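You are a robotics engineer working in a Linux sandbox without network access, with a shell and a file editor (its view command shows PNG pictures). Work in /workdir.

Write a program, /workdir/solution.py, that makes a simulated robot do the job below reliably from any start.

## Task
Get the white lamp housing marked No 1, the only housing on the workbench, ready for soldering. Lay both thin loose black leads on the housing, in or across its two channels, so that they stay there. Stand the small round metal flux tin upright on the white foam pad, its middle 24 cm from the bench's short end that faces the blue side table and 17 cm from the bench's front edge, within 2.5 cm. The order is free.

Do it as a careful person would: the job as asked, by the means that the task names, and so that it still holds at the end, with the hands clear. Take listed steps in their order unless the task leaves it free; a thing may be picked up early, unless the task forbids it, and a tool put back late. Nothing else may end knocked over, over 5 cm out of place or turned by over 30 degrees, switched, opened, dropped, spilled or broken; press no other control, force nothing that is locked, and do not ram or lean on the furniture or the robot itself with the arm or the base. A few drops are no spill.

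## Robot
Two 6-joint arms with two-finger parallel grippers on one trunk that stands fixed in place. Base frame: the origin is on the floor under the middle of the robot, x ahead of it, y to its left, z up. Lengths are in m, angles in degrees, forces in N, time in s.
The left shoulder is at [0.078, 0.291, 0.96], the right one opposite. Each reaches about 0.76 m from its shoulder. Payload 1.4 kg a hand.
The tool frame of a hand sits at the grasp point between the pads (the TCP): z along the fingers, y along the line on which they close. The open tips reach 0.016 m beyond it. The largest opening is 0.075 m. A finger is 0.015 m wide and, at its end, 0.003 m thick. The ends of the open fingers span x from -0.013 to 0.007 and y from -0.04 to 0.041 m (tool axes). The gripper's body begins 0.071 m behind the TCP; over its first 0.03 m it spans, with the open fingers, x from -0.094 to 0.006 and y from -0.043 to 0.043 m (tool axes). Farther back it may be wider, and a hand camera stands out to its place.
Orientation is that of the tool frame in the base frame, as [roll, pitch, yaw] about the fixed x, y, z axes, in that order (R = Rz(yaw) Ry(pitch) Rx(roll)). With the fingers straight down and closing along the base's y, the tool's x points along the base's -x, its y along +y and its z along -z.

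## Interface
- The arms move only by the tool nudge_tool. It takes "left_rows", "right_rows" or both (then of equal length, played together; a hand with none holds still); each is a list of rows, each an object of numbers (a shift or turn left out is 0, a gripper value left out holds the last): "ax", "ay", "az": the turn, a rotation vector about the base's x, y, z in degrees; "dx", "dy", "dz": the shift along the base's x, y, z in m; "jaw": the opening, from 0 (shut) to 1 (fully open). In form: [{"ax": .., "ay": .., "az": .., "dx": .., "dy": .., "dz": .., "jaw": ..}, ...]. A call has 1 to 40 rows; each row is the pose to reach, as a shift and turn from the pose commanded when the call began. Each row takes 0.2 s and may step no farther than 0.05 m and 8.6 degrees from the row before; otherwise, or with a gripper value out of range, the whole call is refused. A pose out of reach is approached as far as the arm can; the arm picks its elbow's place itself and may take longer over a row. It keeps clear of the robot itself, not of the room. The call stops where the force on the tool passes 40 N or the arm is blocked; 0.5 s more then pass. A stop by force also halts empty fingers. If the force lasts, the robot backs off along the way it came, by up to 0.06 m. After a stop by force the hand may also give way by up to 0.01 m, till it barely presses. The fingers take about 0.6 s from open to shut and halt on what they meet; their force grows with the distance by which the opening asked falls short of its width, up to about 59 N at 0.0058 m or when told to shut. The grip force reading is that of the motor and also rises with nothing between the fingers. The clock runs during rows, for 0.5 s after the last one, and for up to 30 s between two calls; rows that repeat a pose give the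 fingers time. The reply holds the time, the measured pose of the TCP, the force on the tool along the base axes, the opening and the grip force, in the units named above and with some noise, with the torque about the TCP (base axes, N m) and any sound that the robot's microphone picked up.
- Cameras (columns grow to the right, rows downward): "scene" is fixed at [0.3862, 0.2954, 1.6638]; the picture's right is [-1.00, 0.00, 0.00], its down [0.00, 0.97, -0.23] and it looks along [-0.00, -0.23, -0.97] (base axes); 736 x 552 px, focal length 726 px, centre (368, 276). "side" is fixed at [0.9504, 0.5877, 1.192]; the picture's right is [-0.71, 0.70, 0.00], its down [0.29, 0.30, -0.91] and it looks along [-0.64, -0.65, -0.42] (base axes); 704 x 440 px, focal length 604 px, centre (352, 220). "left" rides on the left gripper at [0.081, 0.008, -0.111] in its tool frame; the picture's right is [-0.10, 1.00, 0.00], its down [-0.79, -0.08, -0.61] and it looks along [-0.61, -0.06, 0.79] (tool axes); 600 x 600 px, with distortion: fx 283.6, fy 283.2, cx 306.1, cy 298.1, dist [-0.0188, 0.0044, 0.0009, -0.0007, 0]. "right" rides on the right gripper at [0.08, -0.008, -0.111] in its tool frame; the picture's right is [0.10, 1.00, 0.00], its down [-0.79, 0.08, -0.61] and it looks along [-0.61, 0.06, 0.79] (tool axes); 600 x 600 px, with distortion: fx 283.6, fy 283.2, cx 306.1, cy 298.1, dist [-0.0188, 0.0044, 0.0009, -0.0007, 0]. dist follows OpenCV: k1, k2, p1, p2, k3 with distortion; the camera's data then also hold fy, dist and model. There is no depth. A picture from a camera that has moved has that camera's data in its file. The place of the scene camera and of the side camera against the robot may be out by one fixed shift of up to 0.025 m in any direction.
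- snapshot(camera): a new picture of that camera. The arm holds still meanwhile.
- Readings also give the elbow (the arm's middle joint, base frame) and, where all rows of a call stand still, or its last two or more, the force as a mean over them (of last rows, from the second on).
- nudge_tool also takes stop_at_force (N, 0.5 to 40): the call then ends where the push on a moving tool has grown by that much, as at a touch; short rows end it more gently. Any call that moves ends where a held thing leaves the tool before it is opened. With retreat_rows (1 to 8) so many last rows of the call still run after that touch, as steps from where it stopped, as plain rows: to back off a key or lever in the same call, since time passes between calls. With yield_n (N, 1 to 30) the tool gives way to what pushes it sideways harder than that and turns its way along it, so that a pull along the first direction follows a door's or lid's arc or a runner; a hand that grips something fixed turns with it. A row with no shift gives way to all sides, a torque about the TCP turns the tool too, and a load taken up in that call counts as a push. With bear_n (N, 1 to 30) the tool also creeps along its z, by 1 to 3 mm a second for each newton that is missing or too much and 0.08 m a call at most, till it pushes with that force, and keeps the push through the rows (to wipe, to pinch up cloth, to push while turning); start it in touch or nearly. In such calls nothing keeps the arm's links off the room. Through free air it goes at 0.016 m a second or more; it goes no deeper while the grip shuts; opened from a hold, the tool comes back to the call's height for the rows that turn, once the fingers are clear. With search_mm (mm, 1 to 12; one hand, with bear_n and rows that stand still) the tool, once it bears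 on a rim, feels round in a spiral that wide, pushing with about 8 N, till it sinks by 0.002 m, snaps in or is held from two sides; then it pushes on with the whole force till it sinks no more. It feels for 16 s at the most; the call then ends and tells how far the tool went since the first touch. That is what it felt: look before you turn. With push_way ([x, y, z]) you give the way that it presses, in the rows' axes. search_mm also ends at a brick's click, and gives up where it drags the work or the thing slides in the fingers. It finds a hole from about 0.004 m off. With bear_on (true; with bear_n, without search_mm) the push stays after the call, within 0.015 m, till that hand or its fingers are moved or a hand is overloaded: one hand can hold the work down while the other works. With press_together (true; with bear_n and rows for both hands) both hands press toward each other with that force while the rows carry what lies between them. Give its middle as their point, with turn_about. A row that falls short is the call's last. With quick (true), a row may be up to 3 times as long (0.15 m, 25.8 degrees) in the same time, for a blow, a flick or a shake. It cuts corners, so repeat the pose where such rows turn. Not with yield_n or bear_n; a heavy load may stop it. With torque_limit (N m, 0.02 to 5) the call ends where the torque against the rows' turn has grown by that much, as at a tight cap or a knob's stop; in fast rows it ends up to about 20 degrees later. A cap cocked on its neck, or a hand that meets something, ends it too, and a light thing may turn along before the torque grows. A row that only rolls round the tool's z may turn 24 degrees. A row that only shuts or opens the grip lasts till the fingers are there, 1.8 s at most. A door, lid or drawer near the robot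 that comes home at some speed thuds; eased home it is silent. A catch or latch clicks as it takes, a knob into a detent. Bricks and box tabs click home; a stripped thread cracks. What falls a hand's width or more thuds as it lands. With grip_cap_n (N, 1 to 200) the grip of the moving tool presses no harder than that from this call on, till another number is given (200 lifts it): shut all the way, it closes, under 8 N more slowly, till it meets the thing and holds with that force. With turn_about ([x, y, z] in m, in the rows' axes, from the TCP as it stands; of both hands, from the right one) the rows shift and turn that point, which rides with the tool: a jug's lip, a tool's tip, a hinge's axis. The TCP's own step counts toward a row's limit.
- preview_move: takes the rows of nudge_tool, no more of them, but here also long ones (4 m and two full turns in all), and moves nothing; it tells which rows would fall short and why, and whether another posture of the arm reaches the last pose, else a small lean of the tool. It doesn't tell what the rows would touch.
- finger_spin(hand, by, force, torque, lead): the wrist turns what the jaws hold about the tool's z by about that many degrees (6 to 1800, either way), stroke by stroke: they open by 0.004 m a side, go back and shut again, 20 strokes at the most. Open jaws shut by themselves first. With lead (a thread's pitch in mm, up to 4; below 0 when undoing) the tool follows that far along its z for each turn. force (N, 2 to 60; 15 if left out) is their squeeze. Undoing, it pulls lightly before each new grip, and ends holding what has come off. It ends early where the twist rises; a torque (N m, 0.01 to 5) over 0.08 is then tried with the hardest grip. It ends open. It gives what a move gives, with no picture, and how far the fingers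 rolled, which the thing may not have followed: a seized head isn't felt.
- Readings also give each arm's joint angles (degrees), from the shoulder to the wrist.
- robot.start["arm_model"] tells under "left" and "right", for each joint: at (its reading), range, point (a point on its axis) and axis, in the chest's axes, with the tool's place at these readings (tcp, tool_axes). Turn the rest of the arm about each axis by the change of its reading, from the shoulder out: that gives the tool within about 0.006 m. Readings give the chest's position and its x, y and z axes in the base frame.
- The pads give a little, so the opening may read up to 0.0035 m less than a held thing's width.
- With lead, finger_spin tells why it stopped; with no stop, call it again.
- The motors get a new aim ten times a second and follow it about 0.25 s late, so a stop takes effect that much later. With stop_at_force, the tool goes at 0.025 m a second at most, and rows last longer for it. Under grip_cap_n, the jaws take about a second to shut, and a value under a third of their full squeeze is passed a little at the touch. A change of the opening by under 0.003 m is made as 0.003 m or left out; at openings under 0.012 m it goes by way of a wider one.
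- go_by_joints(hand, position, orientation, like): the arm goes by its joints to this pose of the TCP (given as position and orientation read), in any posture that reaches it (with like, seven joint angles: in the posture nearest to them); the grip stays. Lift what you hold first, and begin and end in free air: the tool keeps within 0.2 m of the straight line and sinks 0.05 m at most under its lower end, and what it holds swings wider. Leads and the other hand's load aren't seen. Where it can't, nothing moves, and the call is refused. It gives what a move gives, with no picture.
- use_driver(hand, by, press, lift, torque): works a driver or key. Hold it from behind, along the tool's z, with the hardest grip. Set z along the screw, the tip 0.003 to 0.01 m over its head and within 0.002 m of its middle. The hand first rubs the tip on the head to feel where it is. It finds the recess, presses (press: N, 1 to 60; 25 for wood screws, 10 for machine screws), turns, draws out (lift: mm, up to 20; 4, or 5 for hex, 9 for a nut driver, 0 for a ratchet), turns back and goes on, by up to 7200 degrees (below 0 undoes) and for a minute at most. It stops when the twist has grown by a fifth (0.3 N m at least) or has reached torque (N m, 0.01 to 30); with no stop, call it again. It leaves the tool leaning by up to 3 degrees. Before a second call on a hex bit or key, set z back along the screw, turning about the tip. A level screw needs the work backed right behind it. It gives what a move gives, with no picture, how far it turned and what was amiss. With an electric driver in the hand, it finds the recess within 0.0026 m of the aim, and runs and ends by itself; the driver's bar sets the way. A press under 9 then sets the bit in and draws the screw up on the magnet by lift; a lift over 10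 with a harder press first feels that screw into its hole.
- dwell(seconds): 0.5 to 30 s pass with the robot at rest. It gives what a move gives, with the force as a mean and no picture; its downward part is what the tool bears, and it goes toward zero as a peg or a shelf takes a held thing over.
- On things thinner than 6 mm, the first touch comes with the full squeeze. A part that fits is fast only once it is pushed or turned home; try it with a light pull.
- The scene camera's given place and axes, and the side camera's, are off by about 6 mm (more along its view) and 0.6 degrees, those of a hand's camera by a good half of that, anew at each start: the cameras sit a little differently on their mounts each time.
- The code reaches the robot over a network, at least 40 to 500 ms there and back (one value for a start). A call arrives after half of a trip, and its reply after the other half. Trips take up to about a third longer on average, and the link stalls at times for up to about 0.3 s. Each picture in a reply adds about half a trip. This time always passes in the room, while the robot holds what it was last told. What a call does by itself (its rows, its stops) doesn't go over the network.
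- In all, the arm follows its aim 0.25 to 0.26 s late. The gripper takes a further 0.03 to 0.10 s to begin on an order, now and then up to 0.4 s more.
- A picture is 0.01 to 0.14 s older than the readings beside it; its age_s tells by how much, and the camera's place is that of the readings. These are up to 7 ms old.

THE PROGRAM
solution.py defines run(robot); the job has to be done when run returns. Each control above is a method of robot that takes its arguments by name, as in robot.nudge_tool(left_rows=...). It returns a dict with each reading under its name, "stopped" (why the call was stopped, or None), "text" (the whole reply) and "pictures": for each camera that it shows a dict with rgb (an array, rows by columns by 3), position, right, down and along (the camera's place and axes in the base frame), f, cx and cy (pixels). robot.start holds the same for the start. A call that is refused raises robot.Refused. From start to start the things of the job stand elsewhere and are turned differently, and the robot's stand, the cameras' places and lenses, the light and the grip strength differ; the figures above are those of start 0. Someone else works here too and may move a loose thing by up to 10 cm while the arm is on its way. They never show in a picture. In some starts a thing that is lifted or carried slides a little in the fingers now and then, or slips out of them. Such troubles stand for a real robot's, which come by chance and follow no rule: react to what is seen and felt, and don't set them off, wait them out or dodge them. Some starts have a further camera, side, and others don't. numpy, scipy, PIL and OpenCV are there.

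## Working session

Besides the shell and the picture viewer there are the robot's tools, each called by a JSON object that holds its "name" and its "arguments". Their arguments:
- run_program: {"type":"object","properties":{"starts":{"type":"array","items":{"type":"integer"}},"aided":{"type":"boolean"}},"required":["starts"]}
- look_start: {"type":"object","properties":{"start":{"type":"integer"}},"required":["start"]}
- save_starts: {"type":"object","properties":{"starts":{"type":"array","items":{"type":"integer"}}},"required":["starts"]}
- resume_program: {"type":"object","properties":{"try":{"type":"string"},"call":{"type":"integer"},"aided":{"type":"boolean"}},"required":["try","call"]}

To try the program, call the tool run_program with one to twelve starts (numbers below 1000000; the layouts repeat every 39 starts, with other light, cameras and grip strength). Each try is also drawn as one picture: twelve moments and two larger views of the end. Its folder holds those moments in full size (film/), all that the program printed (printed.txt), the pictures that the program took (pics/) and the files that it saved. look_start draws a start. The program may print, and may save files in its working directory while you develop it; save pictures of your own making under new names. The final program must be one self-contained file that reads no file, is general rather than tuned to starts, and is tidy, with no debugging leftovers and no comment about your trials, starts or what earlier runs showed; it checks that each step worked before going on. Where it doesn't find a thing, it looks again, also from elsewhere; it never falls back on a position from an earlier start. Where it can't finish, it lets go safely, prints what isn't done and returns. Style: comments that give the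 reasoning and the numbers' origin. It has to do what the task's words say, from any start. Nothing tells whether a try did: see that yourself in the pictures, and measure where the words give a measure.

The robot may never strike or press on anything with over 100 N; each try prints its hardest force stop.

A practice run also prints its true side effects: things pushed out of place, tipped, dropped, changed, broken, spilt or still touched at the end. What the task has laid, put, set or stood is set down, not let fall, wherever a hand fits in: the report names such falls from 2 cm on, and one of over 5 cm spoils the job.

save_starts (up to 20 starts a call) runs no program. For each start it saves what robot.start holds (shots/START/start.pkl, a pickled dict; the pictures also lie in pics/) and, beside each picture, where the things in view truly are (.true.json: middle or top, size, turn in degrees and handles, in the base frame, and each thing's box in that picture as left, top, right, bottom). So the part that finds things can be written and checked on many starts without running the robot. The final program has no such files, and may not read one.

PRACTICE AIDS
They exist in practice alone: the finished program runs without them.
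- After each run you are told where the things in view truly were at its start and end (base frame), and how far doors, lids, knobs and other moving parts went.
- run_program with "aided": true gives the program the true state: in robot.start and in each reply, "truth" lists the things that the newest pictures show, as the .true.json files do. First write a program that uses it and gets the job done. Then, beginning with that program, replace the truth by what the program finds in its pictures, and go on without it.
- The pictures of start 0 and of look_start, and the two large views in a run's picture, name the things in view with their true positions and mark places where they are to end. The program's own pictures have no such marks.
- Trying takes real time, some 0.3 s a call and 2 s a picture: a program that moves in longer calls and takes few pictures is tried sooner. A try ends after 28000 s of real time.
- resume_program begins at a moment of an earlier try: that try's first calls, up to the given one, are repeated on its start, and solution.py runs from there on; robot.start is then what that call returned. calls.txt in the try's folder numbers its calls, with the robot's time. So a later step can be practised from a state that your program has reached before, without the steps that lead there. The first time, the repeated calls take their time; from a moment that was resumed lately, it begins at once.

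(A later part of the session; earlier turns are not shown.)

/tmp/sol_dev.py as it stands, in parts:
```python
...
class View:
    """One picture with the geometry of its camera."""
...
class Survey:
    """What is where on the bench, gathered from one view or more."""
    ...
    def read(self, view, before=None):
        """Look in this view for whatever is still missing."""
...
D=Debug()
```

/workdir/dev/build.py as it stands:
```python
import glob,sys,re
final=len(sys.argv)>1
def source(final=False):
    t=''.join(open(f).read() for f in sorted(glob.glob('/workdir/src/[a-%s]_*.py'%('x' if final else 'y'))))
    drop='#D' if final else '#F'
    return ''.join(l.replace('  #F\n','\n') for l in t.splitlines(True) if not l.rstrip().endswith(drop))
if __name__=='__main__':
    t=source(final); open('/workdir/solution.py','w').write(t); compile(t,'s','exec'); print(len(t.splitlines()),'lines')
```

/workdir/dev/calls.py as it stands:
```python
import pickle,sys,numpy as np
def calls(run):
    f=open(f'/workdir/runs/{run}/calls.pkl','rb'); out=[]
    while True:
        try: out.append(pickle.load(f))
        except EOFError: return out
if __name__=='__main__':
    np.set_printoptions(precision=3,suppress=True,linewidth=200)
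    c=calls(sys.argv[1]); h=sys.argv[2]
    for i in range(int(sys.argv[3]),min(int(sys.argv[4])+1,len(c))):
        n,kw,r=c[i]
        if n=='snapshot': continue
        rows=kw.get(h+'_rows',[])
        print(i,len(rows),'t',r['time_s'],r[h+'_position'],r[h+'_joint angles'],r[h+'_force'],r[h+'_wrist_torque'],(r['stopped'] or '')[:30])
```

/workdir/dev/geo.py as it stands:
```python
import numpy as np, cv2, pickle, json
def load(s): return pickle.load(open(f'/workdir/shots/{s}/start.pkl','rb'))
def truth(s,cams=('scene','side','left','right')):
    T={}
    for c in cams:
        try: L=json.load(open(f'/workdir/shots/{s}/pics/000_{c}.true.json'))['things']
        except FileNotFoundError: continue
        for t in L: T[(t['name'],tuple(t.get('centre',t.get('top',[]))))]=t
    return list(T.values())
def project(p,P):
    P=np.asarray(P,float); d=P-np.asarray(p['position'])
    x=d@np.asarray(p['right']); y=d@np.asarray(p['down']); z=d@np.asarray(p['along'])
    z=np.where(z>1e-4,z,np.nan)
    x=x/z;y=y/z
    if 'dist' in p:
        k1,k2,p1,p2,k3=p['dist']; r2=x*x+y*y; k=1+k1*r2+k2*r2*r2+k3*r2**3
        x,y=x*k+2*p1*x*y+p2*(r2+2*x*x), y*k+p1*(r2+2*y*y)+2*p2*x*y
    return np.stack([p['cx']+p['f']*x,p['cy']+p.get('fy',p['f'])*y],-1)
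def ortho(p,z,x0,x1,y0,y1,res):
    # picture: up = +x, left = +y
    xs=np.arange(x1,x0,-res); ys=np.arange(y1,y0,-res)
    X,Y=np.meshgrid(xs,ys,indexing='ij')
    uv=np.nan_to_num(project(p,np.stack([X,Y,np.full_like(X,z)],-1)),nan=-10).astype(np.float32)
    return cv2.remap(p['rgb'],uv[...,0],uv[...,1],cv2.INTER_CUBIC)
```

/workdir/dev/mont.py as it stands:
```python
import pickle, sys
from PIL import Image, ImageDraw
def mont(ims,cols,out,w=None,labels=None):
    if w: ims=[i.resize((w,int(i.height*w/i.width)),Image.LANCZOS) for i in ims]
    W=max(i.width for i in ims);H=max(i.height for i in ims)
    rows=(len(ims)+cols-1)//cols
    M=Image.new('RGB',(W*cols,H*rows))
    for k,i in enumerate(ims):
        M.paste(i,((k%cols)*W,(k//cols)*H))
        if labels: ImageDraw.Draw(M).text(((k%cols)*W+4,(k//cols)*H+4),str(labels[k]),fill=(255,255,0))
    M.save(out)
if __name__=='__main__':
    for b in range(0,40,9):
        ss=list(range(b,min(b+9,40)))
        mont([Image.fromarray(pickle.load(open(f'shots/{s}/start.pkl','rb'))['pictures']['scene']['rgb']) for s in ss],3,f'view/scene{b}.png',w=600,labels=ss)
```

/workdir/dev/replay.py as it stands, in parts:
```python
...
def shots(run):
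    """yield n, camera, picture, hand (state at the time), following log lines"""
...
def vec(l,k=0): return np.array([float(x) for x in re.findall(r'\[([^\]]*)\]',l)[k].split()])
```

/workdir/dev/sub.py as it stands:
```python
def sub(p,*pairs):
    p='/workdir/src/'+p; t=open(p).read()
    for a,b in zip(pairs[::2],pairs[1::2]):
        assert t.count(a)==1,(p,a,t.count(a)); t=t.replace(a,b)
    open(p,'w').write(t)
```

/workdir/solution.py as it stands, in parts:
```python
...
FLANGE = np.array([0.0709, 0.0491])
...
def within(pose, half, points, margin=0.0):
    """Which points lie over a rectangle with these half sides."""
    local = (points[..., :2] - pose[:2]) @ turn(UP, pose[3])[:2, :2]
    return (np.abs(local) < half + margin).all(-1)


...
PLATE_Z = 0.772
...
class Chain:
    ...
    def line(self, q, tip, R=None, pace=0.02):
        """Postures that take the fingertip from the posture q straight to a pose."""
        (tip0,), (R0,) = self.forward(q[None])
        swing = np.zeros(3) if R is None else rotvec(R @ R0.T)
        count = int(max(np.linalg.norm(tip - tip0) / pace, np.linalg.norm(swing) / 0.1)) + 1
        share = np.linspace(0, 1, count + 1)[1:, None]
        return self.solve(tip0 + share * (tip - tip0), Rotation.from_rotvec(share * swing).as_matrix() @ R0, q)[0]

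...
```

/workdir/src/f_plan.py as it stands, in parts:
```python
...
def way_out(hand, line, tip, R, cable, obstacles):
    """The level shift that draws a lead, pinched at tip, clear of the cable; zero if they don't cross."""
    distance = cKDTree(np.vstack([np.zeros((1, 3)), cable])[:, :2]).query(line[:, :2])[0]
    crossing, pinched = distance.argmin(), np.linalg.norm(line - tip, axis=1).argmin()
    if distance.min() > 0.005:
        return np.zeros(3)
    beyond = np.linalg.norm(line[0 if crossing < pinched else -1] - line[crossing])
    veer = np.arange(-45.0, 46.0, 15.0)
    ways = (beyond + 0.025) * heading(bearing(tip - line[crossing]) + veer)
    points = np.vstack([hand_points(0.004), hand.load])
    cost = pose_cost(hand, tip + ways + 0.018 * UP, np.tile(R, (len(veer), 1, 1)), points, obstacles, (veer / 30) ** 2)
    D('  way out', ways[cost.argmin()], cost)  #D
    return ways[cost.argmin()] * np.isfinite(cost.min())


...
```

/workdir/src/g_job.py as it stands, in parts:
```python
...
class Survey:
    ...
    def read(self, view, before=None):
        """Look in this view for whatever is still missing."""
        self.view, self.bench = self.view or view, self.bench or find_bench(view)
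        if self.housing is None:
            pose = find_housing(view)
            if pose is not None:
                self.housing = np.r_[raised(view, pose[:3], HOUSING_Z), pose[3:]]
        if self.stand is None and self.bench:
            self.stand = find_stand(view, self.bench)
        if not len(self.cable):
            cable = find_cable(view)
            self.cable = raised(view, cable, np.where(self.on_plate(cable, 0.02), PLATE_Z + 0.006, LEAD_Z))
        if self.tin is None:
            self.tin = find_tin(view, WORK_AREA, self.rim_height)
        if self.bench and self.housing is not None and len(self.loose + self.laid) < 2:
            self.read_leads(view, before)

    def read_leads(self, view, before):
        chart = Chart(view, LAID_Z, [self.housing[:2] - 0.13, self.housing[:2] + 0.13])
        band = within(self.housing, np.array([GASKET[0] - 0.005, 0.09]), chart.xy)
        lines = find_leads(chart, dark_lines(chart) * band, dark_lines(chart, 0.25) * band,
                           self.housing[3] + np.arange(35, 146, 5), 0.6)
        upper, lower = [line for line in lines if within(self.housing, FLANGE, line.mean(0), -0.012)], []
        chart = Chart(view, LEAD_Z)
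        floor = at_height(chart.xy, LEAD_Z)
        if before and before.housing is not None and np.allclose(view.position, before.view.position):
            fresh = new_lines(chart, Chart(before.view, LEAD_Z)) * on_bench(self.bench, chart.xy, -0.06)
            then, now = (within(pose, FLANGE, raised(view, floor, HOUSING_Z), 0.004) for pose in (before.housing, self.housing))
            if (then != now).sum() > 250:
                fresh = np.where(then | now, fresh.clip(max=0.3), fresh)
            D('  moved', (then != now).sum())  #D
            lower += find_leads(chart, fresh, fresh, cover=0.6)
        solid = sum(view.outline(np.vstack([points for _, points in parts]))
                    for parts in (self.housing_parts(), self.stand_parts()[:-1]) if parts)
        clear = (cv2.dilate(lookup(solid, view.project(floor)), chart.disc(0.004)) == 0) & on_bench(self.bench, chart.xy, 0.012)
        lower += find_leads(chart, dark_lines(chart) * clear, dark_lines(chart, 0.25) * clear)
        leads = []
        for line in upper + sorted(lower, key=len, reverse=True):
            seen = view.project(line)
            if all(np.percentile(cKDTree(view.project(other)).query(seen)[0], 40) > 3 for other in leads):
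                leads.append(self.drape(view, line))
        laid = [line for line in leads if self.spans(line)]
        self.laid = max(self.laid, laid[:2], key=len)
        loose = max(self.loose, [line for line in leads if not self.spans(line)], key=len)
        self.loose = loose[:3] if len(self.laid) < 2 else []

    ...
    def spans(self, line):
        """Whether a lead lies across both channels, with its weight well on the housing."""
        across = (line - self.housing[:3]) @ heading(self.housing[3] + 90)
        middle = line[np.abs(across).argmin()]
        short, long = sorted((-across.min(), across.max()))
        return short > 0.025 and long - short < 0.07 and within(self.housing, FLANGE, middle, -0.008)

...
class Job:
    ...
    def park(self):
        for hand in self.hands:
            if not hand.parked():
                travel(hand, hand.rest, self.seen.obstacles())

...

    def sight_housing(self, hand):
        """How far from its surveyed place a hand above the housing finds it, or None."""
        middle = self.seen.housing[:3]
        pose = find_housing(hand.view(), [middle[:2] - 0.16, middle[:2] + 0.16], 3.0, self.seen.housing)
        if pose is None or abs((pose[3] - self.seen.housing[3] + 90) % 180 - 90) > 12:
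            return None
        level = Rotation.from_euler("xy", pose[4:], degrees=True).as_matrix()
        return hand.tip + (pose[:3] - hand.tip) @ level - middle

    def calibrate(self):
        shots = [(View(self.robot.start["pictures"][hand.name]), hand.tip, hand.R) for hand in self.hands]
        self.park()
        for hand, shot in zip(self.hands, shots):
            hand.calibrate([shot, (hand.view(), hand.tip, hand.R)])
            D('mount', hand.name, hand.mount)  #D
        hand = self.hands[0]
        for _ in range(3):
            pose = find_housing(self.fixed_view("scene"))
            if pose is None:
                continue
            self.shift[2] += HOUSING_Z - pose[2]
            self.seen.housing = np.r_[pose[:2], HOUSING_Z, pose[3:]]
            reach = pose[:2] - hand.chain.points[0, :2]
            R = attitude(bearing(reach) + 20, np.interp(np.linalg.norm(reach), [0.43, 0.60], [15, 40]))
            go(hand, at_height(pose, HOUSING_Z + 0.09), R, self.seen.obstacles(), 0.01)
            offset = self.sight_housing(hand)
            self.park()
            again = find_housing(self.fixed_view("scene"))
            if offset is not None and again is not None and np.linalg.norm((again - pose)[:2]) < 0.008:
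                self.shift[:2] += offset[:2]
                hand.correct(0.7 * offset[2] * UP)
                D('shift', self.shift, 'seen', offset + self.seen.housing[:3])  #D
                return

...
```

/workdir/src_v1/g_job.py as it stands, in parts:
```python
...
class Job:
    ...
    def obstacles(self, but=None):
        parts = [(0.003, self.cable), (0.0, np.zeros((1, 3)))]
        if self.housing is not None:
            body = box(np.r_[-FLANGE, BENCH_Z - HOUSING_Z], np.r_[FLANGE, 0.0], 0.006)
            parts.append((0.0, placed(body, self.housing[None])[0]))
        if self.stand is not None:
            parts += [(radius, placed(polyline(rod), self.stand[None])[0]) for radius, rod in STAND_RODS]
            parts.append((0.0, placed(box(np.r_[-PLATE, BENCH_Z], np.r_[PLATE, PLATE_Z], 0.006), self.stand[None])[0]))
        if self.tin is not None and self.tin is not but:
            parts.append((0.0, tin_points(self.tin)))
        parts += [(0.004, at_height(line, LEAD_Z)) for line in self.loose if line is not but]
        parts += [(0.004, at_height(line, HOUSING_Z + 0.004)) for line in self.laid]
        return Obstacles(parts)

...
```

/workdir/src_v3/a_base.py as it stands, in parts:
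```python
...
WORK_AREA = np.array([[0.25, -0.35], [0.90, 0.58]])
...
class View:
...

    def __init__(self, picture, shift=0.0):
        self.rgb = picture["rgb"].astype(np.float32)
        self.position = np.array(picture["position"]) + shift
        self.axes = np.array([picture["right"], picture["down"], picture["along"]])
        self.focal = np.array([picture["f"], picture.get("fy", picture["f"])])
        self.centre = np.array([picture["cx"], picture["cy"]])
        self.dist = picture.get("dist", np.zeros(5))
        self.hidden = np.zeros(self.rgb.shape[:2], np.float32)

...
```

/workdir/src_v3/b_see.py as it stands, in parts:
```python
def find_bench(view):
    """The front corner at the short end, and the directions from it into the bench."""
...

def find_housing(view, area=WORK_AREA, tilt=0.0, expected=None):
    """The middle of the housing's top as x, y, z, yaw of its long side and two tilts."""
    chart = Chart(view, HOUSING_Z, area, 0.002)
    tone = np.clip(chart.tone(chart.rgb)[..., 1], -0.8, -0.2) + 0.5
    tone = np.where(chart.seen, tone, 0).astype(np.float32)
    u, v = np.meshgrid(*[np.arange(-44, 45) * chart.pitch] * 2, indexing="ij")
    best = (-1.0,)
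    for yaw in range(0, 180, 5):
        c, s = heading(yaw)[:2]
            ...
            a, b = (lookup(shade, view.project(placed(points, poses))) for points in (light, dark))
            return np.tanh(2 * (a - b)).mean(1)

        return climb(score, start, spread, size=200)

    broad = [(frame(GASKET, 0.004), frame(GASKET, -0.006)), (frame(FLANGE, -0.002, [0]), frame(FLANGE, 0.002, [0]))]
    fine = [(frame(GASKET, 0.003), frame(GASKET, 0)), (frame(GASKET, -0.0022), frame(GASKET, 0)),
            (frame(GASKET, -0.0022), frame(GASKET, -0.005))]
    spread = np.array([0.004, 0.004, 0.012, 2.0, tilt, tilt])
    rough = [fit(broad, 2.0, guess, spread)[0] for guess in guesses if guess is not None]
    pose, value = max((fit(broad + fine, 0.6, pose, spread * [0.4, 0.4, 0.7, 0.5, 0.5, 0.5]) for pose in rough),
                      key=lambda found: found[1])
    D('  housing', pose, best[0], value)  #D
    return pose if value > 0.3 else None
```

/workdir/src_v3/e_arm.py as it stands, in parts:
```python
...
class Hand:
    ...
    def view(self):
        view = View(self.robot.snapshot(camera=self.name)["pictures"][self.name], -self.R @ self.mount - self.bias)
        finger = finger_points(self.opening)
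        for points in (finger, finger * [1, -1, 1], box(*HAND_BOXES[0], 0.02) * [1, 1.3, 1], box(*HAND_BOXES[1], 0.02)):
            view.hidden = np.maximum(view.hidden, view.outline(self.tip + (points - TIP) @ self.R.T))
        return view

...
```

View /workdir/view/a.png

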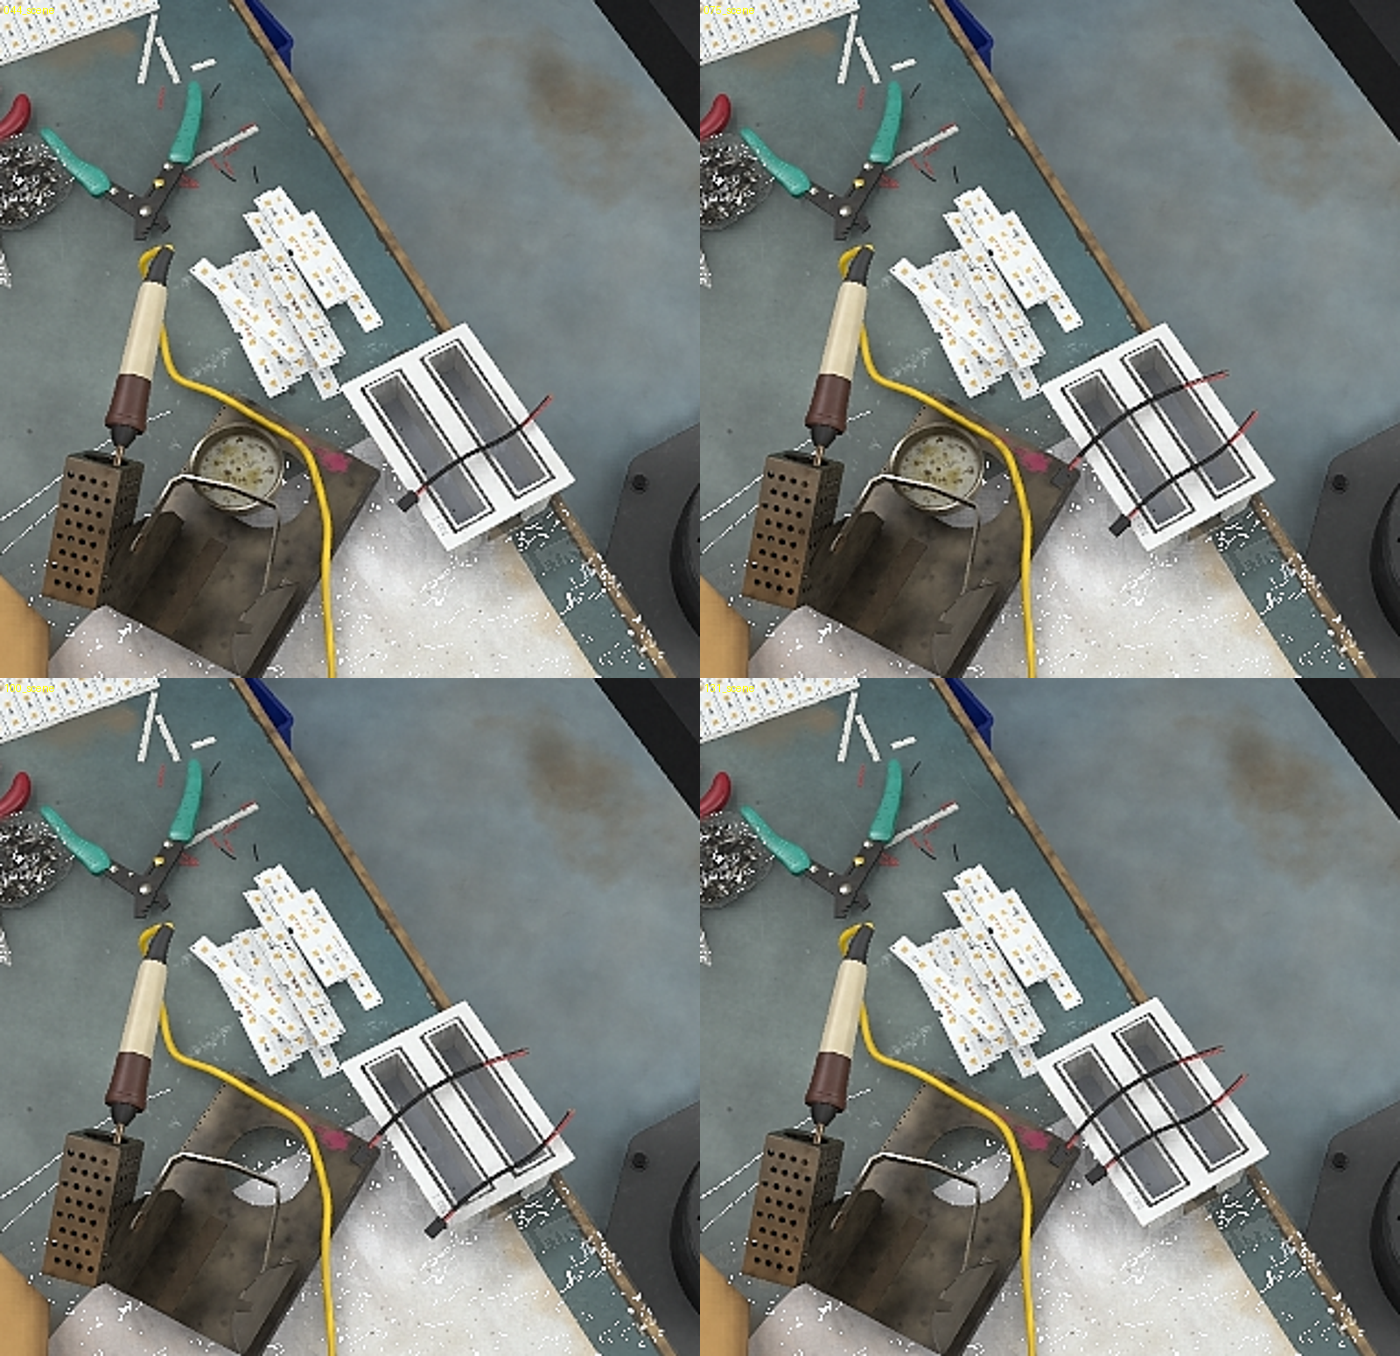

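```bash
cd /workdir; cat > dev/creep.py <<'E'
import sys,glob,re,numpy as np
for d in sorted(sum([glob.glob('/workdir/runs/'+g) for g in sys.argv[1].split(',')],[])):
    try: L=open(d+'/log.txt').read().splitlines()
    except: continue
    t=0; prev=None; out=[]
    for l in L:
        m=re.match(r'      #\d+ t(\d+)',l)
        if m: t=int(m.group(1))
        if l.startswith('survey housing'):
            laid=[np.array(list(map(float,x.split()))) for x in re.findall(r'\[([^\]]*)\]',l.split('laid')[1])]
            loose=[np.array(list(map(float,x.split()))) for x in re.findall(r'\[([^\]]*)\]',l.split('laid')[0].split('loose')[1])]
            H=np.array(list(map(float,re.findall(r'\[([^\]]*)\]',l)[0].split())))
            a=np.radians(H[3]); u=np.array([np.cos(a),np.sin(a)])
            cur=[((p[:2]-H[:2])@u*np.sign(u[1])) for p in laid+[p for p in loose if p[2]>0.8]]
            out.append(f't{t}:'+','.join('%.0f'%(1000*c) for c in sorted(cur)))
    print(d.split('/')[-1],*out[1:])
E
python3 dev/creep.py '01[3-9]*'
```

```text
013_start28
015_start28Traceback (most recent call last):
  File "/workdir/dev/creep.py", line 14, in <module>
    cur=[((p[:2]-H[:2])@u*np.sign(u[1])) for p in laid+[p for p in loose if p[2]>0.8]]
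                                                                            ~^^^
IndexError: index 2 is out of bounds for axis 0 with size 2
```

```bash
cd /workdir; sed -i 's/if p\[2\]>0.8/if len(p)>2 and p[2]>0.8/' dev/creep.py; python3 dev/creep.py '01[3-9]*'
```

```text
013_start28
015_start28
016_start100 t68:19 t110:-21,20 t155:-21,20 t194:-21,20
016_start101 t62:23 t104:-23,23 t147:-23,22 t184:-23,22
016_start102 t64:-19 t104:-18,20 t151:-18,20 t190:-18,20
016_start103 t57:-20 t92:-20,24 t130:-21,24
016_start104 t50: t87:23 t124:-20,23 t164:-20,23
016_start105 t72:12 t109:12 t155:-12,11 t204:-12,11
016_start106 t60:12 t99:-13,12 t139:-13,12
016_start107 t65:-22 t104:-22,12 t148:-22,12
016_start108 t59:23 t98:-19,23 t138:-14,23
016_start109 t69:-16 t114:-17,20 t162:-17,20
016_start17 t59:13 t98:-20,13 t139:-20,13
016_start28 t57:8 t76:8 t116:8 t152:-21,8 t192:-21,8
017_start105 t66: t114:24 t174:13,23 t218:-11 t218:-11 t218:-11 t218:-11 t218:-11 t218:-11 t300:-11 t348:-11
017_start110 t54:35 t93:-23,35 t136:-23,36 t174:-23,35
017_start111 t69: t118:19 t142:19 t164:19 t189:19 t210:19 t234:17 t258:17 t282:17 t322:17 t375:17 t418:17
017_start112 t56: t93:21 t126:-21 t126:-21 t126:-21 t126:-21 t126:-21 t126:-21 t126:-21 t202:-21 t239:-21
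017_start113 t67: t116:25 t156:29 t179:30 t200:30 t223:29 t245:30 t266:29 t288:29 t329:30 t375:29
017_start28 t55:-0 t93:-1,43 t134:-1,42 t166:-1,42
018_start111 t69: t115:23 t150:23 t190:-16,23 t229:-17,23 t265:-16,23 t297:-17,23 t323:-17,23 t362:-17,23 t391:-17,23 t426:-21,18
018_start112 t57: t96:16 t127:16 t161:2,26 t200:-18,28 t243:-18,1,2,27 t273:-18,-14,26 t312:-18,19 t348:-19,19
018_start113 t68: t116:22 t158:4,22 t200:4,22 t252:4,23
018_start114 t63:50 t108:13,41 t146:13,40 t186:13,41
018_start115 t60:54 t101:25,53 t144:25,53 t182:25,53
018_start116 t59:57 t90:-5,5 t121:-1,7 t146:-1,7 t167:-1,7 t188:-1,7 t219:-11,63 t268:-20,-20,-13,63 t302:-11,55 t341:-11,55 t367:-11,26 t391:-11,26 t414:-11,55 t441:-11,55 t466:-11,55 t494:-11,55
018_start117 t56:49 t93:20,49 t132:20,49 t168:20,49
018_start118 t54:38 t94:-13,38 t132:-21,38 t132:-20,38 t132:-21,38 t132:-21,38 t132:-20,38 t132:-20,38 t132:-21,38
019_start119 t56: t94:18 t131:-29,18 t160:-29,18 t192:-29,18 t235:-29,18 t270:-29,18
019_start120 t59:21 t95:-19,21 t135:-19,21
019_start121 t66:23 t108:-25,23 t152:-25,23
019_start122 t54:-17 t86:-16,23 t125:-16,23
019_start123 t68:25 t107:-23,25 t149:-23,25
019_start124 t62:-11 t102:-11,24 t144:-11,24
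019_start125 t56:26 t91:-26,26 t130:-26,26 t162:-26,26
019_start132 t58:23 t97:-26,23 t140:-26,23 t175:-26,23
019_start134 t62:22 t100:-18,37 t139:-18,53 t176:-15,21
019_start138 t66:19 t111:-21,19 t156:-21,19
019_start141 t56:-21 t94:-21,12 t135:-21,12 t171:-21,12
019_start157 t54:24 t93:-17,24 t131:-18,24
```

```bash
cd /workdir; cp -r src src_v4; python3 - <<'E'
import sys; sys.path.insert(0,'dev')
from sub import sub
sub('f_plan.py',"    if distance.min() > 0.005:\n","    if distance.min() > 0.005 or line[crossing, 2] > PLATE_Z + 0.02:\n")
sub('g_job.py',"within(self.housing, FLANGE, middle, -0.008)","within(self.housing, FLANGE, middle, -0.014)")
E
python3 dev/build.py; echo "D.blind=True" >> solution.py; tail -3 solution.py
```

```text
1308 lines
        return Proxy()
D=Debug()
D.blind=True
```

{"name": "run_program", "arguments": {"starts": [200,201,202,203]}}

```text
start 200: the program ran to its end; ended at 467 s after 269 calls; force stops 0; side effects: none; picture: runs/020_start200/film.png
truly, at the start (base frame, m): connector lead middle [0.468, 0.136, 0.767], turned -153.0 degrees; lamp housing middle [0.394, 0.0, 0.786], turned -88.0 degrees; connector lead middle [0.443, 0.336, 0.764], turned -173.0 degrees; flux tin middle [0.532, -0.059, 0.783], turned -70.0 degrees; white foam pad top [0.51, 0.26, 0.762], turned -90.0 degrees; led strip middle [0.393, -0.18, 0.761], turned -90.0 degrees; led strip middle [0.442, -0.146, 0.761], turned 87.0 degrees; led strip middle [0.428, -0.172, 0.762], turned -91.0 degrees; led strip middle [0.437, -0.167, 0.766], turned -90.0 degrees; led strip middle [0.402, -0.21, 0.763], turned 94.0 degrees; led strip middle [0.411, -0.211, 0.764], turned -88.0 degrees; led strip middle [0.428, -0.198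, 0.766], turned -90.0 degrees; led strip middle [0.453, -0.171, 0.763], turned 89.0 degrees; led strip middle [0.466, -0.169, 0.761], turned -90.0 degrees; led strip middle [0.468, -0.181, 0.765], turned 106.0 degrees; led strip middle [0.476, -0.166, 0.763], turned -92.0 degrees
truly, at the end (base frame, m): connector lead middle [0.48, 0.269, 0.767], turned -123.0 degrees; lamp housing middle [0.394, 0.0, 0.786], turned -88.0 degrees; connector lead middle [0.466, 0.213, 0.764], turned -121.0 degrees; flux tin middle [0.532, -0.059, 0.783], turned -70.0 degrees; white foam pad top [0.51, 0.26, 0.762], turned -90.0 degrees; board offcut middle [0.399, -0.401, 0.761], turned 173.0 degrees; board offcut middle [0.431, -0.437, 0.761], turned -124.0 degrees; board offcut middle [0.422, -0.419, 0.761], turned -96.0 degrees; tip thermometer middle [0.455, -0.695, 0.775], turned -90.0 degrees; led strip panel middle [0.486, -0.536, 0.761], turned -95.0 degrees; insulation scrap middle [0.442, -0.388, 0.761], turned -122.0 degrees; insulation scrap middle [0.395, -0.33, 0.761], turned -178.0 degrees; insulation scrap middle [0.416, -0.317, 0.761], turned -170.0 degrees; board offcut middle [0.423, -0.323, 0.761], turned -176.0 degrees; wire stripper handle middle [0.447, -0.339, 0.765], turned to -0.0 degrees (shut 38.0, open 0.0); insulation scrap middle [0.432, -0.312, 0.761], turned -83.0 degrees
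truly, parts that move: wire stripper handle turns from 38 (shut) to 0 (open) degrees: -0 at the start, -0 to -0 on the way, -0 at the end; housing carton front flap turns from 0 (shut) to 130 (open) degrees: -0 at the start, -0 to -0 on the way, -0 at the end
Setback: the housing isn't where it was
Setback: the housing isn't where it was
Setback: the housing isn't where it was
Setback: the housing isn't where it was
Setback: the housing isn't where it was
Setback: the housing isn't where it was
Setback: the housing isn't where it was
Setback: the housing isn't where it was
Setback: the housing isn't where it was
Setback: no hand can get at the tin
Setback: no hand can get at the tin
Setback: no hand can get at the tin
Setback: no hand can get at the tin
Setback: no hand can get at the tin
Setback: no hand can get at the tin
Setback: no hand can get at the tin
Not done: 0 of the 2 leads are seen on the housing; the tin isn't seen at its place on the pad

start 201: the program ran to its end; ended at 635 s after 338 calls; force stops 1, the hardest at 40 N; side effects: none; picture: runs/020_start201/film.png
truly, at the start (base frame, m): connector lead middle [0.541, 0.093, 0.767], turned 36.0 degrees; lamp housing middle [0.444, -0.05, 0.786], turned -88.0 degrees; connector lead middle [0.498, 0.266, 0.764], turned 80.0 degrees; flux tin middle [0.582, -0.109, 0.783], turned -70.0 degrees; white foam pad top [0.56, 0.21, 0.762], turned -90.0 degrees; led strip middle [0.443, -0.23, 0.761], turned -90.0 degrees; led strip middle [0.492, -0.196, 0.761], turned 87.0 degrees; led strip middle [0.478, -0.222, 0.762], turned -91.0 degrees; led strip middle [0.487, -0.217, 0.766], turned -90.0 degrees; led strip middle [0.452, -0.26, 0.763], turned 94.0 degrees;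 led strip middle [0.461, -0.261, 0.764], turned -88.0 degrees; led strip middle [0.478, -0.248, 0.766], turned -90.0 degrees; soldering iron plug middle [0.459, 0.2, 0.665], turned -90.0 degrees; led strip middle [0.503, -0.222, 0.763], turned 89.0 degrees; led strip middle [0.516, -0.219, 0.761], turned -90.0 degrees; led strip middle [0.518, -0.231, 0.765], turned 106.0 degrees
truly, at the end (base frame, m): connector lead middle [0.537, 0.15, 0.767], turned 76.0 degrees; lamp housing middle [0.444, -0.05, 0.786], turned -88.0 degrees; connector lead middle [0.539, 0.203, 0.764], turned -142.0 degrees; flux tin middle [0.582, -0.109, 0.783], turned -70.0 degrees; white foam pad top [0.56, 0.21, 0.762], turned -90.0 degrees; board offcut middle [0.449, -0.451, 0.761], turned 173.0 degrees; board offcut middle [0.472, -0.469, 0.761], turned -96.0 degrees; board offcut middle [0.481, -0.487, 0.761], turned -124.0 degrees; board offcut middle [0.473, -0.373, 0.761], turned -176.0 degrees; wire stripper handle middle [0.497, -0.389, 0.765], turned to -0.0 degrees (shut 38.0, open 0.0); led strip panel middle [0.536, -0.586, 0.761], turned -95.0 degrees; tip thermometer middle [0.505, -0.745, 0.775], turned -90.0 degrees; led strip middle [0.452, -0.26, 0.763], turned 94.0 degrees; led strip middle [0.461, -0.261, 0.764], turned -88.0 degrees; wire stripper middle [0.562, -0.388, 0.764], turned -88.0 degrees; led strip middle [0.443, -0.23, 0.761], turned -90.0 degrees
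truly, parts that move: wire stripper handle turns from 38 (shut) to 0 (open) degrees: -0 at the start, -0 to -0 on the way, -0 at the end; soldering iron switch turns from -11 (shut) to 11 (open) degrees: 11 at the start, 11 to 11 on the way, 11 at the end; housing carton front flap turns from 0 (shut) to 130 (open) degrees: -0 at the start, -0 to -0 on the way, -0 at the end
Setback: the housing isn't where it was
Setback: the housing isn't where it was
Setback: the housing isn't where it was
Setback: the housing isn't where it was
Setback: the housing isn't where it was
Setback: the lead isn't where it was
Setback: the housing isn't where it was
Setback: the housing isn't where it was
Setback: the housing isn't where it was
Setback: no hand can get at the tin
Setback: no hand can get at the tin
Setback: the hand didn't get where it was sent
Setback: the hand didn't get where it was sent
Setback: the hand didn't get where it was sent
Setback: the hand didn't get where it was sent
Not done: 0 of the 2 leads are seen on the housing; the tin isn't seen at its place on the pad

start 202: the program ran to its end; ended at 162 s after 87 calls; force stops 0; side effects: none; picture: runs/020_start202/film.png
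truly, at the start (base frame, m): connector lead middle [0.512, 0.132, 0.767], turned 40.0 degrees; lamp housing middle [0.394, 0.0, 0.786], turned -88.0 degrees; connector lead middle [0.581, 0.244, 0.766], turned -155.0 degrees; flux tin middle [0.532, -0.059, 0.783], turned -70.0 degrees; white foam pad top [0.51, 0.26, 0.762], turned -90.0 degrees; led strip middle [0.393, -0.18, 0.761], turned -90.0 degrees; led strip middle [0.442, -0.146, 0.761], turned 87.0 degrees; led strip middle [0.428, -0.172, 0.762], turned -91.0 degrees; led strip middle [0.437, -0.167, 0.766], turned -90.0 degrees; led strip middle [0.402, -0.21, 0.763], turned 94.0 degrees; led strip middle [0.411, -0.211, 0.764], turned -88.0 degrees; led strip middle [0.428, -0.198, 0.766], turned -90.0 degrees; led strip middle [0.453, -0.171, 0.763], turned 89.0 degrees; led strip middle [0.466, -0.169, 0.761], turned -90.0 degrees; led strip middle [0.476, -0.166, 0.763], turned -92.0 degrees; led strip middle [0.468, -0.181, 0.765], turned 106.0 degrees
truly, at the end (base frame, m): connector lead middle [0.392, -0.016, 0.81], turned 35.0 degrees; lamp housing middle [0.394, -0.003, 0.786], turned -88.0 degrees; connector lead middle [0.387, 0.033, 0.811], turned -159.0 degrees; flux tin middle [0.508, 0.167, 0.773], turned -90.0 degrees; white foam pad top [0.51, 0.26, 0.762], turned -90.0 degrees; board offcut middle [0.399, -0.401, 0.761], turned 173.0 degrees; board offcut middle [0.431, -0.437, 0.761], turned -124.0 degrees; board offcut middle [0.422, -0.419, 0.761], turned -96.0 degrees; led strip panel middle [0.486, -0.536, 0.761], turned -95.0 degrees; tip thermometer middle [0.455, -0.695, 0.775], turned -90.0 degrees; insulation scrap middle [0.442, -0.388, 0.761], turned -122.0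 degrees; insulation scrap middle [0.395, -0.33, 0.761], turned -178.0 degrees; board offcut middle [0.423, -0.323, 0.761], turned -176.0 degrees; insulation scrap middle [0.416, -0.317, 0.761], turned -170.0 degrees; wire stripper handle middle [0.447, -0.339, 0.765], turned to -0.0 degrees (shut 38.0, open 0.0); insulation scrap middle [0.432, -0.312, 0.761], turned -83.0 degrees
truly, parts that move: wire stripper handle turns from 38 (shut) to 0 (open) degrees: -0 at the start, -0 to -0 on the way, -0 at the end; housing carton front flap turns from 0 (shut) to 130 (open) degrees: -0 at the start, -0 to -0 on the way, -0 at the end
Done: both leads lie on the housing and the tin stands at its place.

start 203: the program ran to its end; ended at 399 s after 227 calls; force stops 0; side effects: none; picture: runs/020_start203/film.png
truly, at the start (base frame, m): connector lead middle [0.557, 0.066, 0.767], turned 16.0 degrees; lamp housing middle [0.494, -0.05, 0.786], turned -88.0 degrees; connector lead middle [0.549, 0.152, 0.764], turned -173.0 degrees; flux tin middle [0.632, -0.109, 0.783], turned -70.0 degrees; white foam pad top [0.61, 0.21, 0.762], turned -90.0 degrees; led strip middle [0.493, -0.23, 0.761], turned -90.0 degrees; led strip middle [0.502, -0.26, 0.763], turned 94.0 degrees; led strip middle [0.528, -0.222, 0.762], turned -91.0 degrees; led strip middle [0.511, -0.261, 0.764], turned -88.0 degrees; led strip middle [0.537, -0.217, 0.766], turned -90.0 degrees; led strip middle [0.542, -0.196, 0.761], turned 87.0 degrees; led strip middle [0.528, -0.248, 0.766], turned -90.0 degrees; led strip middle [0.553, -0.222, 0.763], turned 89.0 degrees; led strip middle [0.566, -0.219, 0.761], turned -90.0 degrees; led strip middle [0.568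, -0.231, 0.765], turned 106.0 degrees; led strip middle [0.576, -0.216, 0.763], turned -92.0 degrees
truly, at the end (base frame, m): connector lead middle [0.488, -0.079, 0.809], turned 17.0 degrees; lamp housing middle [0.494, -0.05, 0.786], turned -88.0 degrees; connector lead middle [0.492, -0.017, 0.811], turned -167.0 degrees; flux tin middle [0.598, 0.189, 0.773], turned -57.0 degrees; white foam pad top [0.61, 0.21, 0.762], turned -90.0 degrees; board offcut middle [0.499, -0.451, 0.761], turned 173.0 degrees; board offcut middle [0.522, -0.469, 0.761], turned -96.0 degrees; board offcut middle [0.531, -0.487, 0.761], turned -124.0 degrees; board offcut middle [0.523, -0.373, 0.761], turned -176.0 degrees; insulation scrap middle [0.509, -0.338, 0.761], turned -107.0 degrees; wire stripper handle middle [0.547, -0.389, 0.765], turned to -0.0 degrees (shut 38.0, open 0.0); insulation scrap middle [0.528, -0.346, 0.761], turned -70.0 degrees; led strip panel middle [0.586, -0.586, 0.761], turned -95.0 degrees
truly, parts that move: wire stripper handle turns from 38 (shut) to 0 (open) degrees: -0 at the start, -0 to -0 on the way, -0 at the end; soldering iron switch turns from -11 (shut) to 11 (open) degrees: 11 at the start, 11 to 11 on the way, 11 at the end; housing carton front flap turns from 0 (shut) to 130 (open) degrees: -0 at the start, -0 to -0 on the way, -0 at the end
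Done: both leads lie on the housing and the tin stands at its place.
```

```bash
cd /workdir; for r in 200 201 202 203; do echo == $r; grep -E '^shift|^survey|offset|SETBACK|  track|tin fit' runs/020_start$r/log.txt | cut -c1-200 | head -14; done; ls runs/020_start20*/pics/000_side.png
```

```text
== 200
shift [-0.0006 -0.0113 0.0105] seen [0.3858 0.0018 0.8095]
survey housing [0.3619 -0.0169 0.811 90.5992 0. 0.] tin [0.5078 -0.0765 0.795] goal [0.4839 0.2114] loose ([0.4311 0.3254 0.766], [0.453 0.1235 0.766], [0.6762 0.048 0.766]) laid ()
  track 0.005 0.001333 -4 seen 0.9871 cover 1
  track 0 0.0024 -4 seen 0.9915 cover 1
  offset [0.0272 0.022 -0.0018]
SETBACK the housing isn't where it was
survey housing [0.3618 -0.0169 0.811 90.5857 0. 0.] tin [0.5079 -0.0764 0.795] goal [0.4839 0.2114] loose ([0.4684 0.2056 0.766], [0.452 0.1235 0.766], [0.6771 0.0476 0.766]) laid ()
  track 0.025 0.01467 2 seen 0.9914 cover 0.9756
  track 0.006667 0.0004 2 seen 0.9286 cover 1
  offset [0.0274 0.0223 -0.0014]
SETBACK the housing isn't where it was
survey housing [0.3619 -0.0168 0.811 90.5289 0. 0.] tin [0.5079 -0.0764 0.795] goal [0.4839 0.2114] loose ([0.4684 0.2055 0.766], [0.456 0.2635 0.766], [0.676 0.0479 0.766]) laid ()
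  track 0.005 0.006667 -6 seen 0.9994 cover 0.963
  track 0.008333 0 -2 seen 1 cover 0.9847
== 201
shift [-0.0234 -0.0028 0.0038] seen [0.429 -0.0757 0.8268]
survey missing (the bench's corner, the housing, the iron's stand, a lead)
survey housing [0.4711 -0.0607 0.811 96.8807 0. 0.] tin [0.6074 -0.1715 0.785] goal [0.5773 0.1472] loose ([0.4941 0.25 0.766], [0.5597 0.083 0.766]) laid ()
  track 0.01 0.002667 4 seen 0.9899 cover 0.954
  track 0.008333 0.002 4 seen 0.885 cover 1
  offset [-0.0311 -0.019 0.0021]
SETBACK the housing isn't where it was
survey missing (the housing, a lead)
survey housing [0.471 -0.0586 0.811 96.9564 0. 0.] tin [0.6075 -0.1715 0.785] goal [0.5773 0.1472] loose ([0.5617 0.17 0.766], [0.5564 0.0837 0.766]) laid ()
  track 0.015 0.005333 -2 seen 0.9627 cover 1
  track 0.005 0.0036 0 seen 0.8657 cover 1
  offset [-0.0332 -0.0184 0.003]
SETBACK the housing isn't where it was
survey missing (the housing, a lead)
== 202
shift [0.009 -0.0234 0.0045] seen [0.3859 -0.0083 0.8127]
survey missing (the bench's corner, the iron's stand, a lead)
survey housing [0.3958 -0.003 0.811 93.0731 0. 0.] tin [0.5561 -0.0454 0.785] goal [0.5154 0.1634] loose ([0.5921 0.2267 0.766], [0.5127 0.1247 0.766]) laid ()
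  track 0 0.004 0 seen 1 cover 1
  track -0.001667 -0.0004 0 seen 0.9868 cover 0.9955
  offset [-0.0062 -0.0024 0.0008]
survey housing [0.3956 -0.006 0.811 92.8796 0. 0.] tin [0.5397 -0.0605 0.795] goal [0.5154 0.1634] loose ([0.592 0.236 0.766]) laid ([0.3921 -0.0171 0.813])
  track 0 -0.001333 -6 seen 0.9683 cover 0.9789
  track 0 0.0004 -6 seen 0.8785 cover 0.9987
  offset [-0.0068 -0.0021 0.0004]
survey housing [0.3966 -0.0084 0.811 91.3285 0. 0.] tin [0.5398 -0.0605 0.795] goal [0.5154 0.1634] loose () laid ([0.3954 0.0212 0.8129], [0.3918 -0.0181 0.8133])
  tin fit [0.5371 -0.0592 0.7921 0. -2.0723 -0.1325] 0.6956
  tin fit [0.5366 -0.0572 0.7924 0. -2.3861 0.203] 0.7248
  tin fit [0.5373 -0.0549 0.7918 0. -2.0207 -0.2389] 0.7213
== 203
shift [0.0088 -0.0174 0.0102] seen [0.4892 -0.0526 0.8125]
survey missing (the housing, a lead)
survey housing [0.479 -0.0464 0.811 88.254 0. 0.] tin [0.6524 -0.1392 0.795] goal [0.6115 0.167] loose ([0.5497 0.0611 0.766], [0.541 0.1408 0.766]) laid ()
  track 0.005 0.005333 2 seen 1 cover 1
  track -0.008333 0.0008 0 seen 0.9918 cover 1
  offset [0.011 -0.007 -0.0007]
survey missing (the housing, a lead)
survey housing [0.4791 -0.0468 0.811 88.4888 0. 0.] tin [0.6526 -0.1391 0.795] goal [0.6115 0.167] loose ([0.5487 0.0615 0.766]) laid ([0.4951 -0.022 0.8119])
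  track -0.005 -0.005333 0 seen 0.9937 cover 1
  track 0.001667 0.0008 0 seen 1 cover 1
  offset [0.0128 -0.0084 -0.002]
survey missing (the housing, a lead)
survey housing [0.4794 -0.0464 0.811 88.3865 0. 0.] tin [0.6527 -0.1392 0.795] goal [0.6115 0.167] loose () laid ([0.4978 -0.0213 0.8117], [0.4729 -0.0729 0.814])
  tin fit [0.6377 -0.1096 0.7959 0. -0.8923 -1.5136] 0.6953
runs/020_start200/pics/000_side.png
runs/020_start201/pics/000_side.png
runs/020_start202/pics/000_side.png
runs/020_start203/pics/000_side.png
```

```bash
cd /workdir; cat dev/replay.py; python3 - <<'E'
import sys; sys.path.insert(0,'dev')
from sub import sub
sub('g_job.py','''        self.view, self.bench = self.view or view, self.bench or find_bench(view)
        if self.housing is None:
''','''        if self.housing is not None:
            self.align(view)
        self.view, self.bench = self.view or view, self.bench or find_bench(view)
        if self.housing is None:
''','''    def read_leads(self, view, before):
''','''    def align(self, view):
        """Move a further view's camera so that it shows the housing where the first view did."""
        pose = sight_housing(view, self.housing)
        if pose is not None:
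            level = Rotation.from_euler("xy", pose[4:], degrees=True).as_matrix()
            view.position, view.axes = self.housing[:3] + (view.position - pose[:3]) @ level, view.axes @ level

    def read_leads(self, view, before):
''','''        middle = self.seen.housing[:3]
        pose = find_housing(hand.view(), [middle[:2] - 0.16, middle[:2] + 0.16], 3.0, self.seen.housing)
        if pose is None or abs((pose[3] - self.seen.housing[3] + 90) % 180 - 90) > 12:
            return None
        level = Rotation.from_euler("xy", pose[4:], degrees=True).as_matrix()
        return hand.tip + (pose[:3] - hand.tip) @ level - middle
''','''        pose = sight_housing(hand.view(), self.seen.housing)
        if pose is None:
            return None
        level = Rotation.from_euler("xy", pose[4:], degrees=True).as_matrix()
        return hand.tip + (pose[:3] - hand.tip) @ level - self.seen.housing[:3]
''','def sight_housing(self, hand):','def housing_offset(self, hand):',
'''            offset = self.sight_housing(hand)
            self.park()''','''            offset = self.housing_offset(hand)
            self.park()''','''        offset = self.sight_housing(hand)
        D(''','''        offset = self.housing_offset(hand)
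        D(''')
sub('b_see.py','def find_housing(view, area=WORK_AREA, tilt=0.0, expected=None):','def find_housing(view, area=WORK_AREA, expected=None):',
'[0.004, 0.004, 0.012, 2.0, tilt, tilt]','[0.004, 0.004, 0.012, 2.0, view.wobble, view.wobble]',
'''    return pose if value > 0.3 else None
''','''    return pose if value > 0.3 else None


def sight_housing(view, surveyed):
    """The housing's pose as another camera sees it, or None if it is gone or has been turned."""
    pose = find_housing(view, [surveyed[:2] - 0.16, surveyed[:2] + 0.16], surveyed)
    return None if pose is None or abs((pose[3] - surveyed[3] + 90) % 180 - 90) > 12 else pose
''')
sub('a_base.py','''shift=0.0):
        self.rgb = picture["rgb"].astype(np.float32)
''','''shift=0.0, wobble=0.0):
        self.rgb, self.wobble = picture["rgb"].astype(np.float32), wobble
''')
sub('e_arm.py','''-self.R @ self.mount - self.bias)''','''-self.R @ self.mount - self.bias, 3.0)''')
E
python3 dev/build.py
```

```text
from lib import *
from calls import calls
import re,os
class FakeRobot: pass
def shots(run):
    """yield n, camera, picture, hand (state at the time), following log lines"""
    c=calls(run); d=f'/workdir/runs/{run}'
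    fs=[f for f in sorted(glob.glob(d+'/pics/*.png')) if '/000_' not in f]
    L=open(d+'/log.txt').read().splitlines()
    r=FakeRobot(); r.start=c[0][2]; H={h:S.Hand(r,h) for h in('left','right')}
    for l in L:
        if l.startswith('mount'): H[l.split()[1]].mount=vec(l)
    k=0
    si=[i for i,l in enumerate(L) if l.startswith('shift')]; done=not si
    for n,(name,kw,rep) in enumerate(c):
        if name=='nudge_tool':
            for h in H:
                if h+'_rows' in kw: H[h].note(rep)
        if name=='snapshot':
            cam=kw['camera']; f=fs[k]; k+=1; assert cam in f
            i=L.index(f'    pic #{n} {cam}'); j=i+1
            while j<len(L) and not L[j].startswith(('    pic','      #')): j+=1
            if not done and i>si[0]: H['left'].correct(0.7*(vec(L[si[0]],1)[2]-S.HOUSING_Z)*S.UP); done=True
            def get(f=f,p=rep['pictures'][cam]): return {**p,'rgb':np.array(Image.open(f).convert('RGB'))}
            yield n,cam,get,H.get(cam),L[i+1:j]
def vec(l,k=0): return np.array([float(x) for x in re.findall(r'\[([^\]]*)\]',l)[k].split()])
1322 lines
```

```bash
cd /workdir/dev; cat lib.py; cat > fallb.py <<'E'
from replay import *
import copy
for d in sorted(glob.glob('/workdir/runs/'+sys.argv[1])):
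    run=d.split('/')[-1]; L=open(d+'/log.txt').read().splitlines(); sh=vec([l for l in L if l.startswith('shift')][0])
    base=None; cnt=0; ns=0
    for n,cam,g,h,l in shots(run):
        if cam=='scene':
            ns+=1
            if ns==2: base=S.Survey(); base.read(S.View(g(),sh)); print(run,'tin',base.tin.round(3),[x.mean(0).round(3) for x in base.loose])
            continue
        if base is None: continue
        if cam!='side' and not (abs(h.tip[2]-0.96)<0.02): continue
        if cam=='side': v=S.View(g(),sh)
        else:
            class R: 
                def snapshot(s,camera): return {'pictures':{camera:g()}}
            h.robot=R(); v=h.view()
        p0=v.position.copy()
        s=copy.copy(base); s.tin=None; s.loose=[]; s.read(v)
        print('  ',n,cam,'moved',((v.position-p0)*1000).round(),'tin err',None if s.tin is None else ((s.tin-base.tin)*1000).round(),[x.mean(0).round(3) for x in s.loose])
        cnt+=1
        if cnt>=4: break
E
python3 fallb.py '020*'
```

```text
import glob,sys,types,pickle,json,time
import numpy as np, cv2
sys.path.insert(0,'/workdir/dev')
from geo import load,truth
from mont import mont
from PIL import Image
np.set_printoptions(precision=3,suppress=True,linewidth=200)
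from build import source
open('/tmp/sol_dev.py','w').write(source()); sys.path.insert(0,'/tmp')
import sol_dev as S
def pic(path):
    j=json.load(open(path[:-4]+'.json')); j['rgb']=np.array(Image.open(path).convert('RGB')); return j
def off(s):
    h=[t for t in truth(s%39 if s>39 else s) if t['name']=='lamp housing'][0]['centre']; return np.round(np.array(h[:2])-[.444,-.05],2)
def g8(x,g=0.8): return (255*np.clip(x/255.,0,1)**g).astype(np.uint8)
020_start200 tin [ 0.525 -0.057  0.795] [array([0.443, 0.333, 0.766]), array([0.463, 0.138, 0.766])]
   10 side moved [13. 11. -6.] tin err [ 2. -2.  0.] [array([0.447, 0.338, 0.766]), array([0.475, 0.139, 0.766]), array([0.694, 0.065, 0.766])]
   39 side moved [12. 10. -7.] tin err [ 2. -2.  0.] [array([0.49 , 0.22 , 0.766]), array([0.472, 0.139, 0.766]), array([0.694, 0.065, 0.766])]
   67 side moved [13. 11. -6.] tin err [ 2. -2.  0.] [array([0.489, 0.22 , 0.766]), array([0.481, 0.277, 0.766]), array([0.693, 0.065, 0.766])]
   95 side moved [11. 10. -7.] tin err [ 2. -2.  0.] [array([0.514, 0.189, 0.766]), array([0.481, 0.277, 0.766]), array([0.693, 0.065, 0.766])]
020_start201 tin [ 0.568 -0.135  0.795] [array([ 0.843, -0.002,  0.766]), array([0.476, 0.238, 0.766]), array([0.524, 0.066, 0.766])]
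   10 side moved [0. 0. 0.] tin err [11. -5.  0.] [array([0.478, 0.242, 0.766]), array([0.528, 0.062, 0.766])]
   12 left moved [ -7. -13.   6.] tin err [-3. 15.  0.] [array([0.445, 0.232, 0.766]), array([0.504, 0.071, 0.766])]
   45 side moved [0. 0. 0.] tin err [11. -5.  0.] [array([0.538, 0.14 , 0.766])]
   47 left moved [ -7. -14.   8.] tin err [-3. 15.  0.] [array([0.507, 0.152, 0.766]), array([0.503, 0.07 , 0.766])]
020_start202 tin [ 0.526 -0.066  0.795] [array([0.808, 0.074, 0.766]), array([0.579, 0.229, 0.766]), array([0.504, 0.124, 0.766])]
   10 side moved [-14. -12.   4.] tin err [ 6. -0.  0.] [array([0.585, 0.234, 0.766])]
   12 left moved [14. -2. -5.] tin err [-9. -2.  0.] [array([0.567, 0.212, 0.766]), array([0.498, 0.117, 0.766])]
   40 side moved [-7.  4. -5.] tin err [-0.  2.  0.] [array([0.579, 0.229, 0.766])]
   66 side moved [-13.  -4.   2.] tin err [4. 5. 0.] []
020_start203 tin [ 0.628 -0.111  0.795] [array([0.547, 0.144, 0.766]), array([0.551, 0.063, 0.766])]
   10 side moved [ 19. -38. -32.] tin err [-5. -2.  0.] [array([0.545, 0.134, 0.766]), array([0.549, 0.053, 0.766])]
   12 left moved [26.  3.  6.] tin err [-13.   1.   0.] [array([0.55 , 0.06 , 0.766]), array([0.541, 0.138, 0.766])]
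   38 side moved [0. 0. 0.] tin err [ 39. -48. -10.] [array([0.568, 0.043, 0.766])]
   40 left moved [24.  3.  3.] tin err [-11.  -1.   0.] [array([0.551, 0.059, 0.766])]
```

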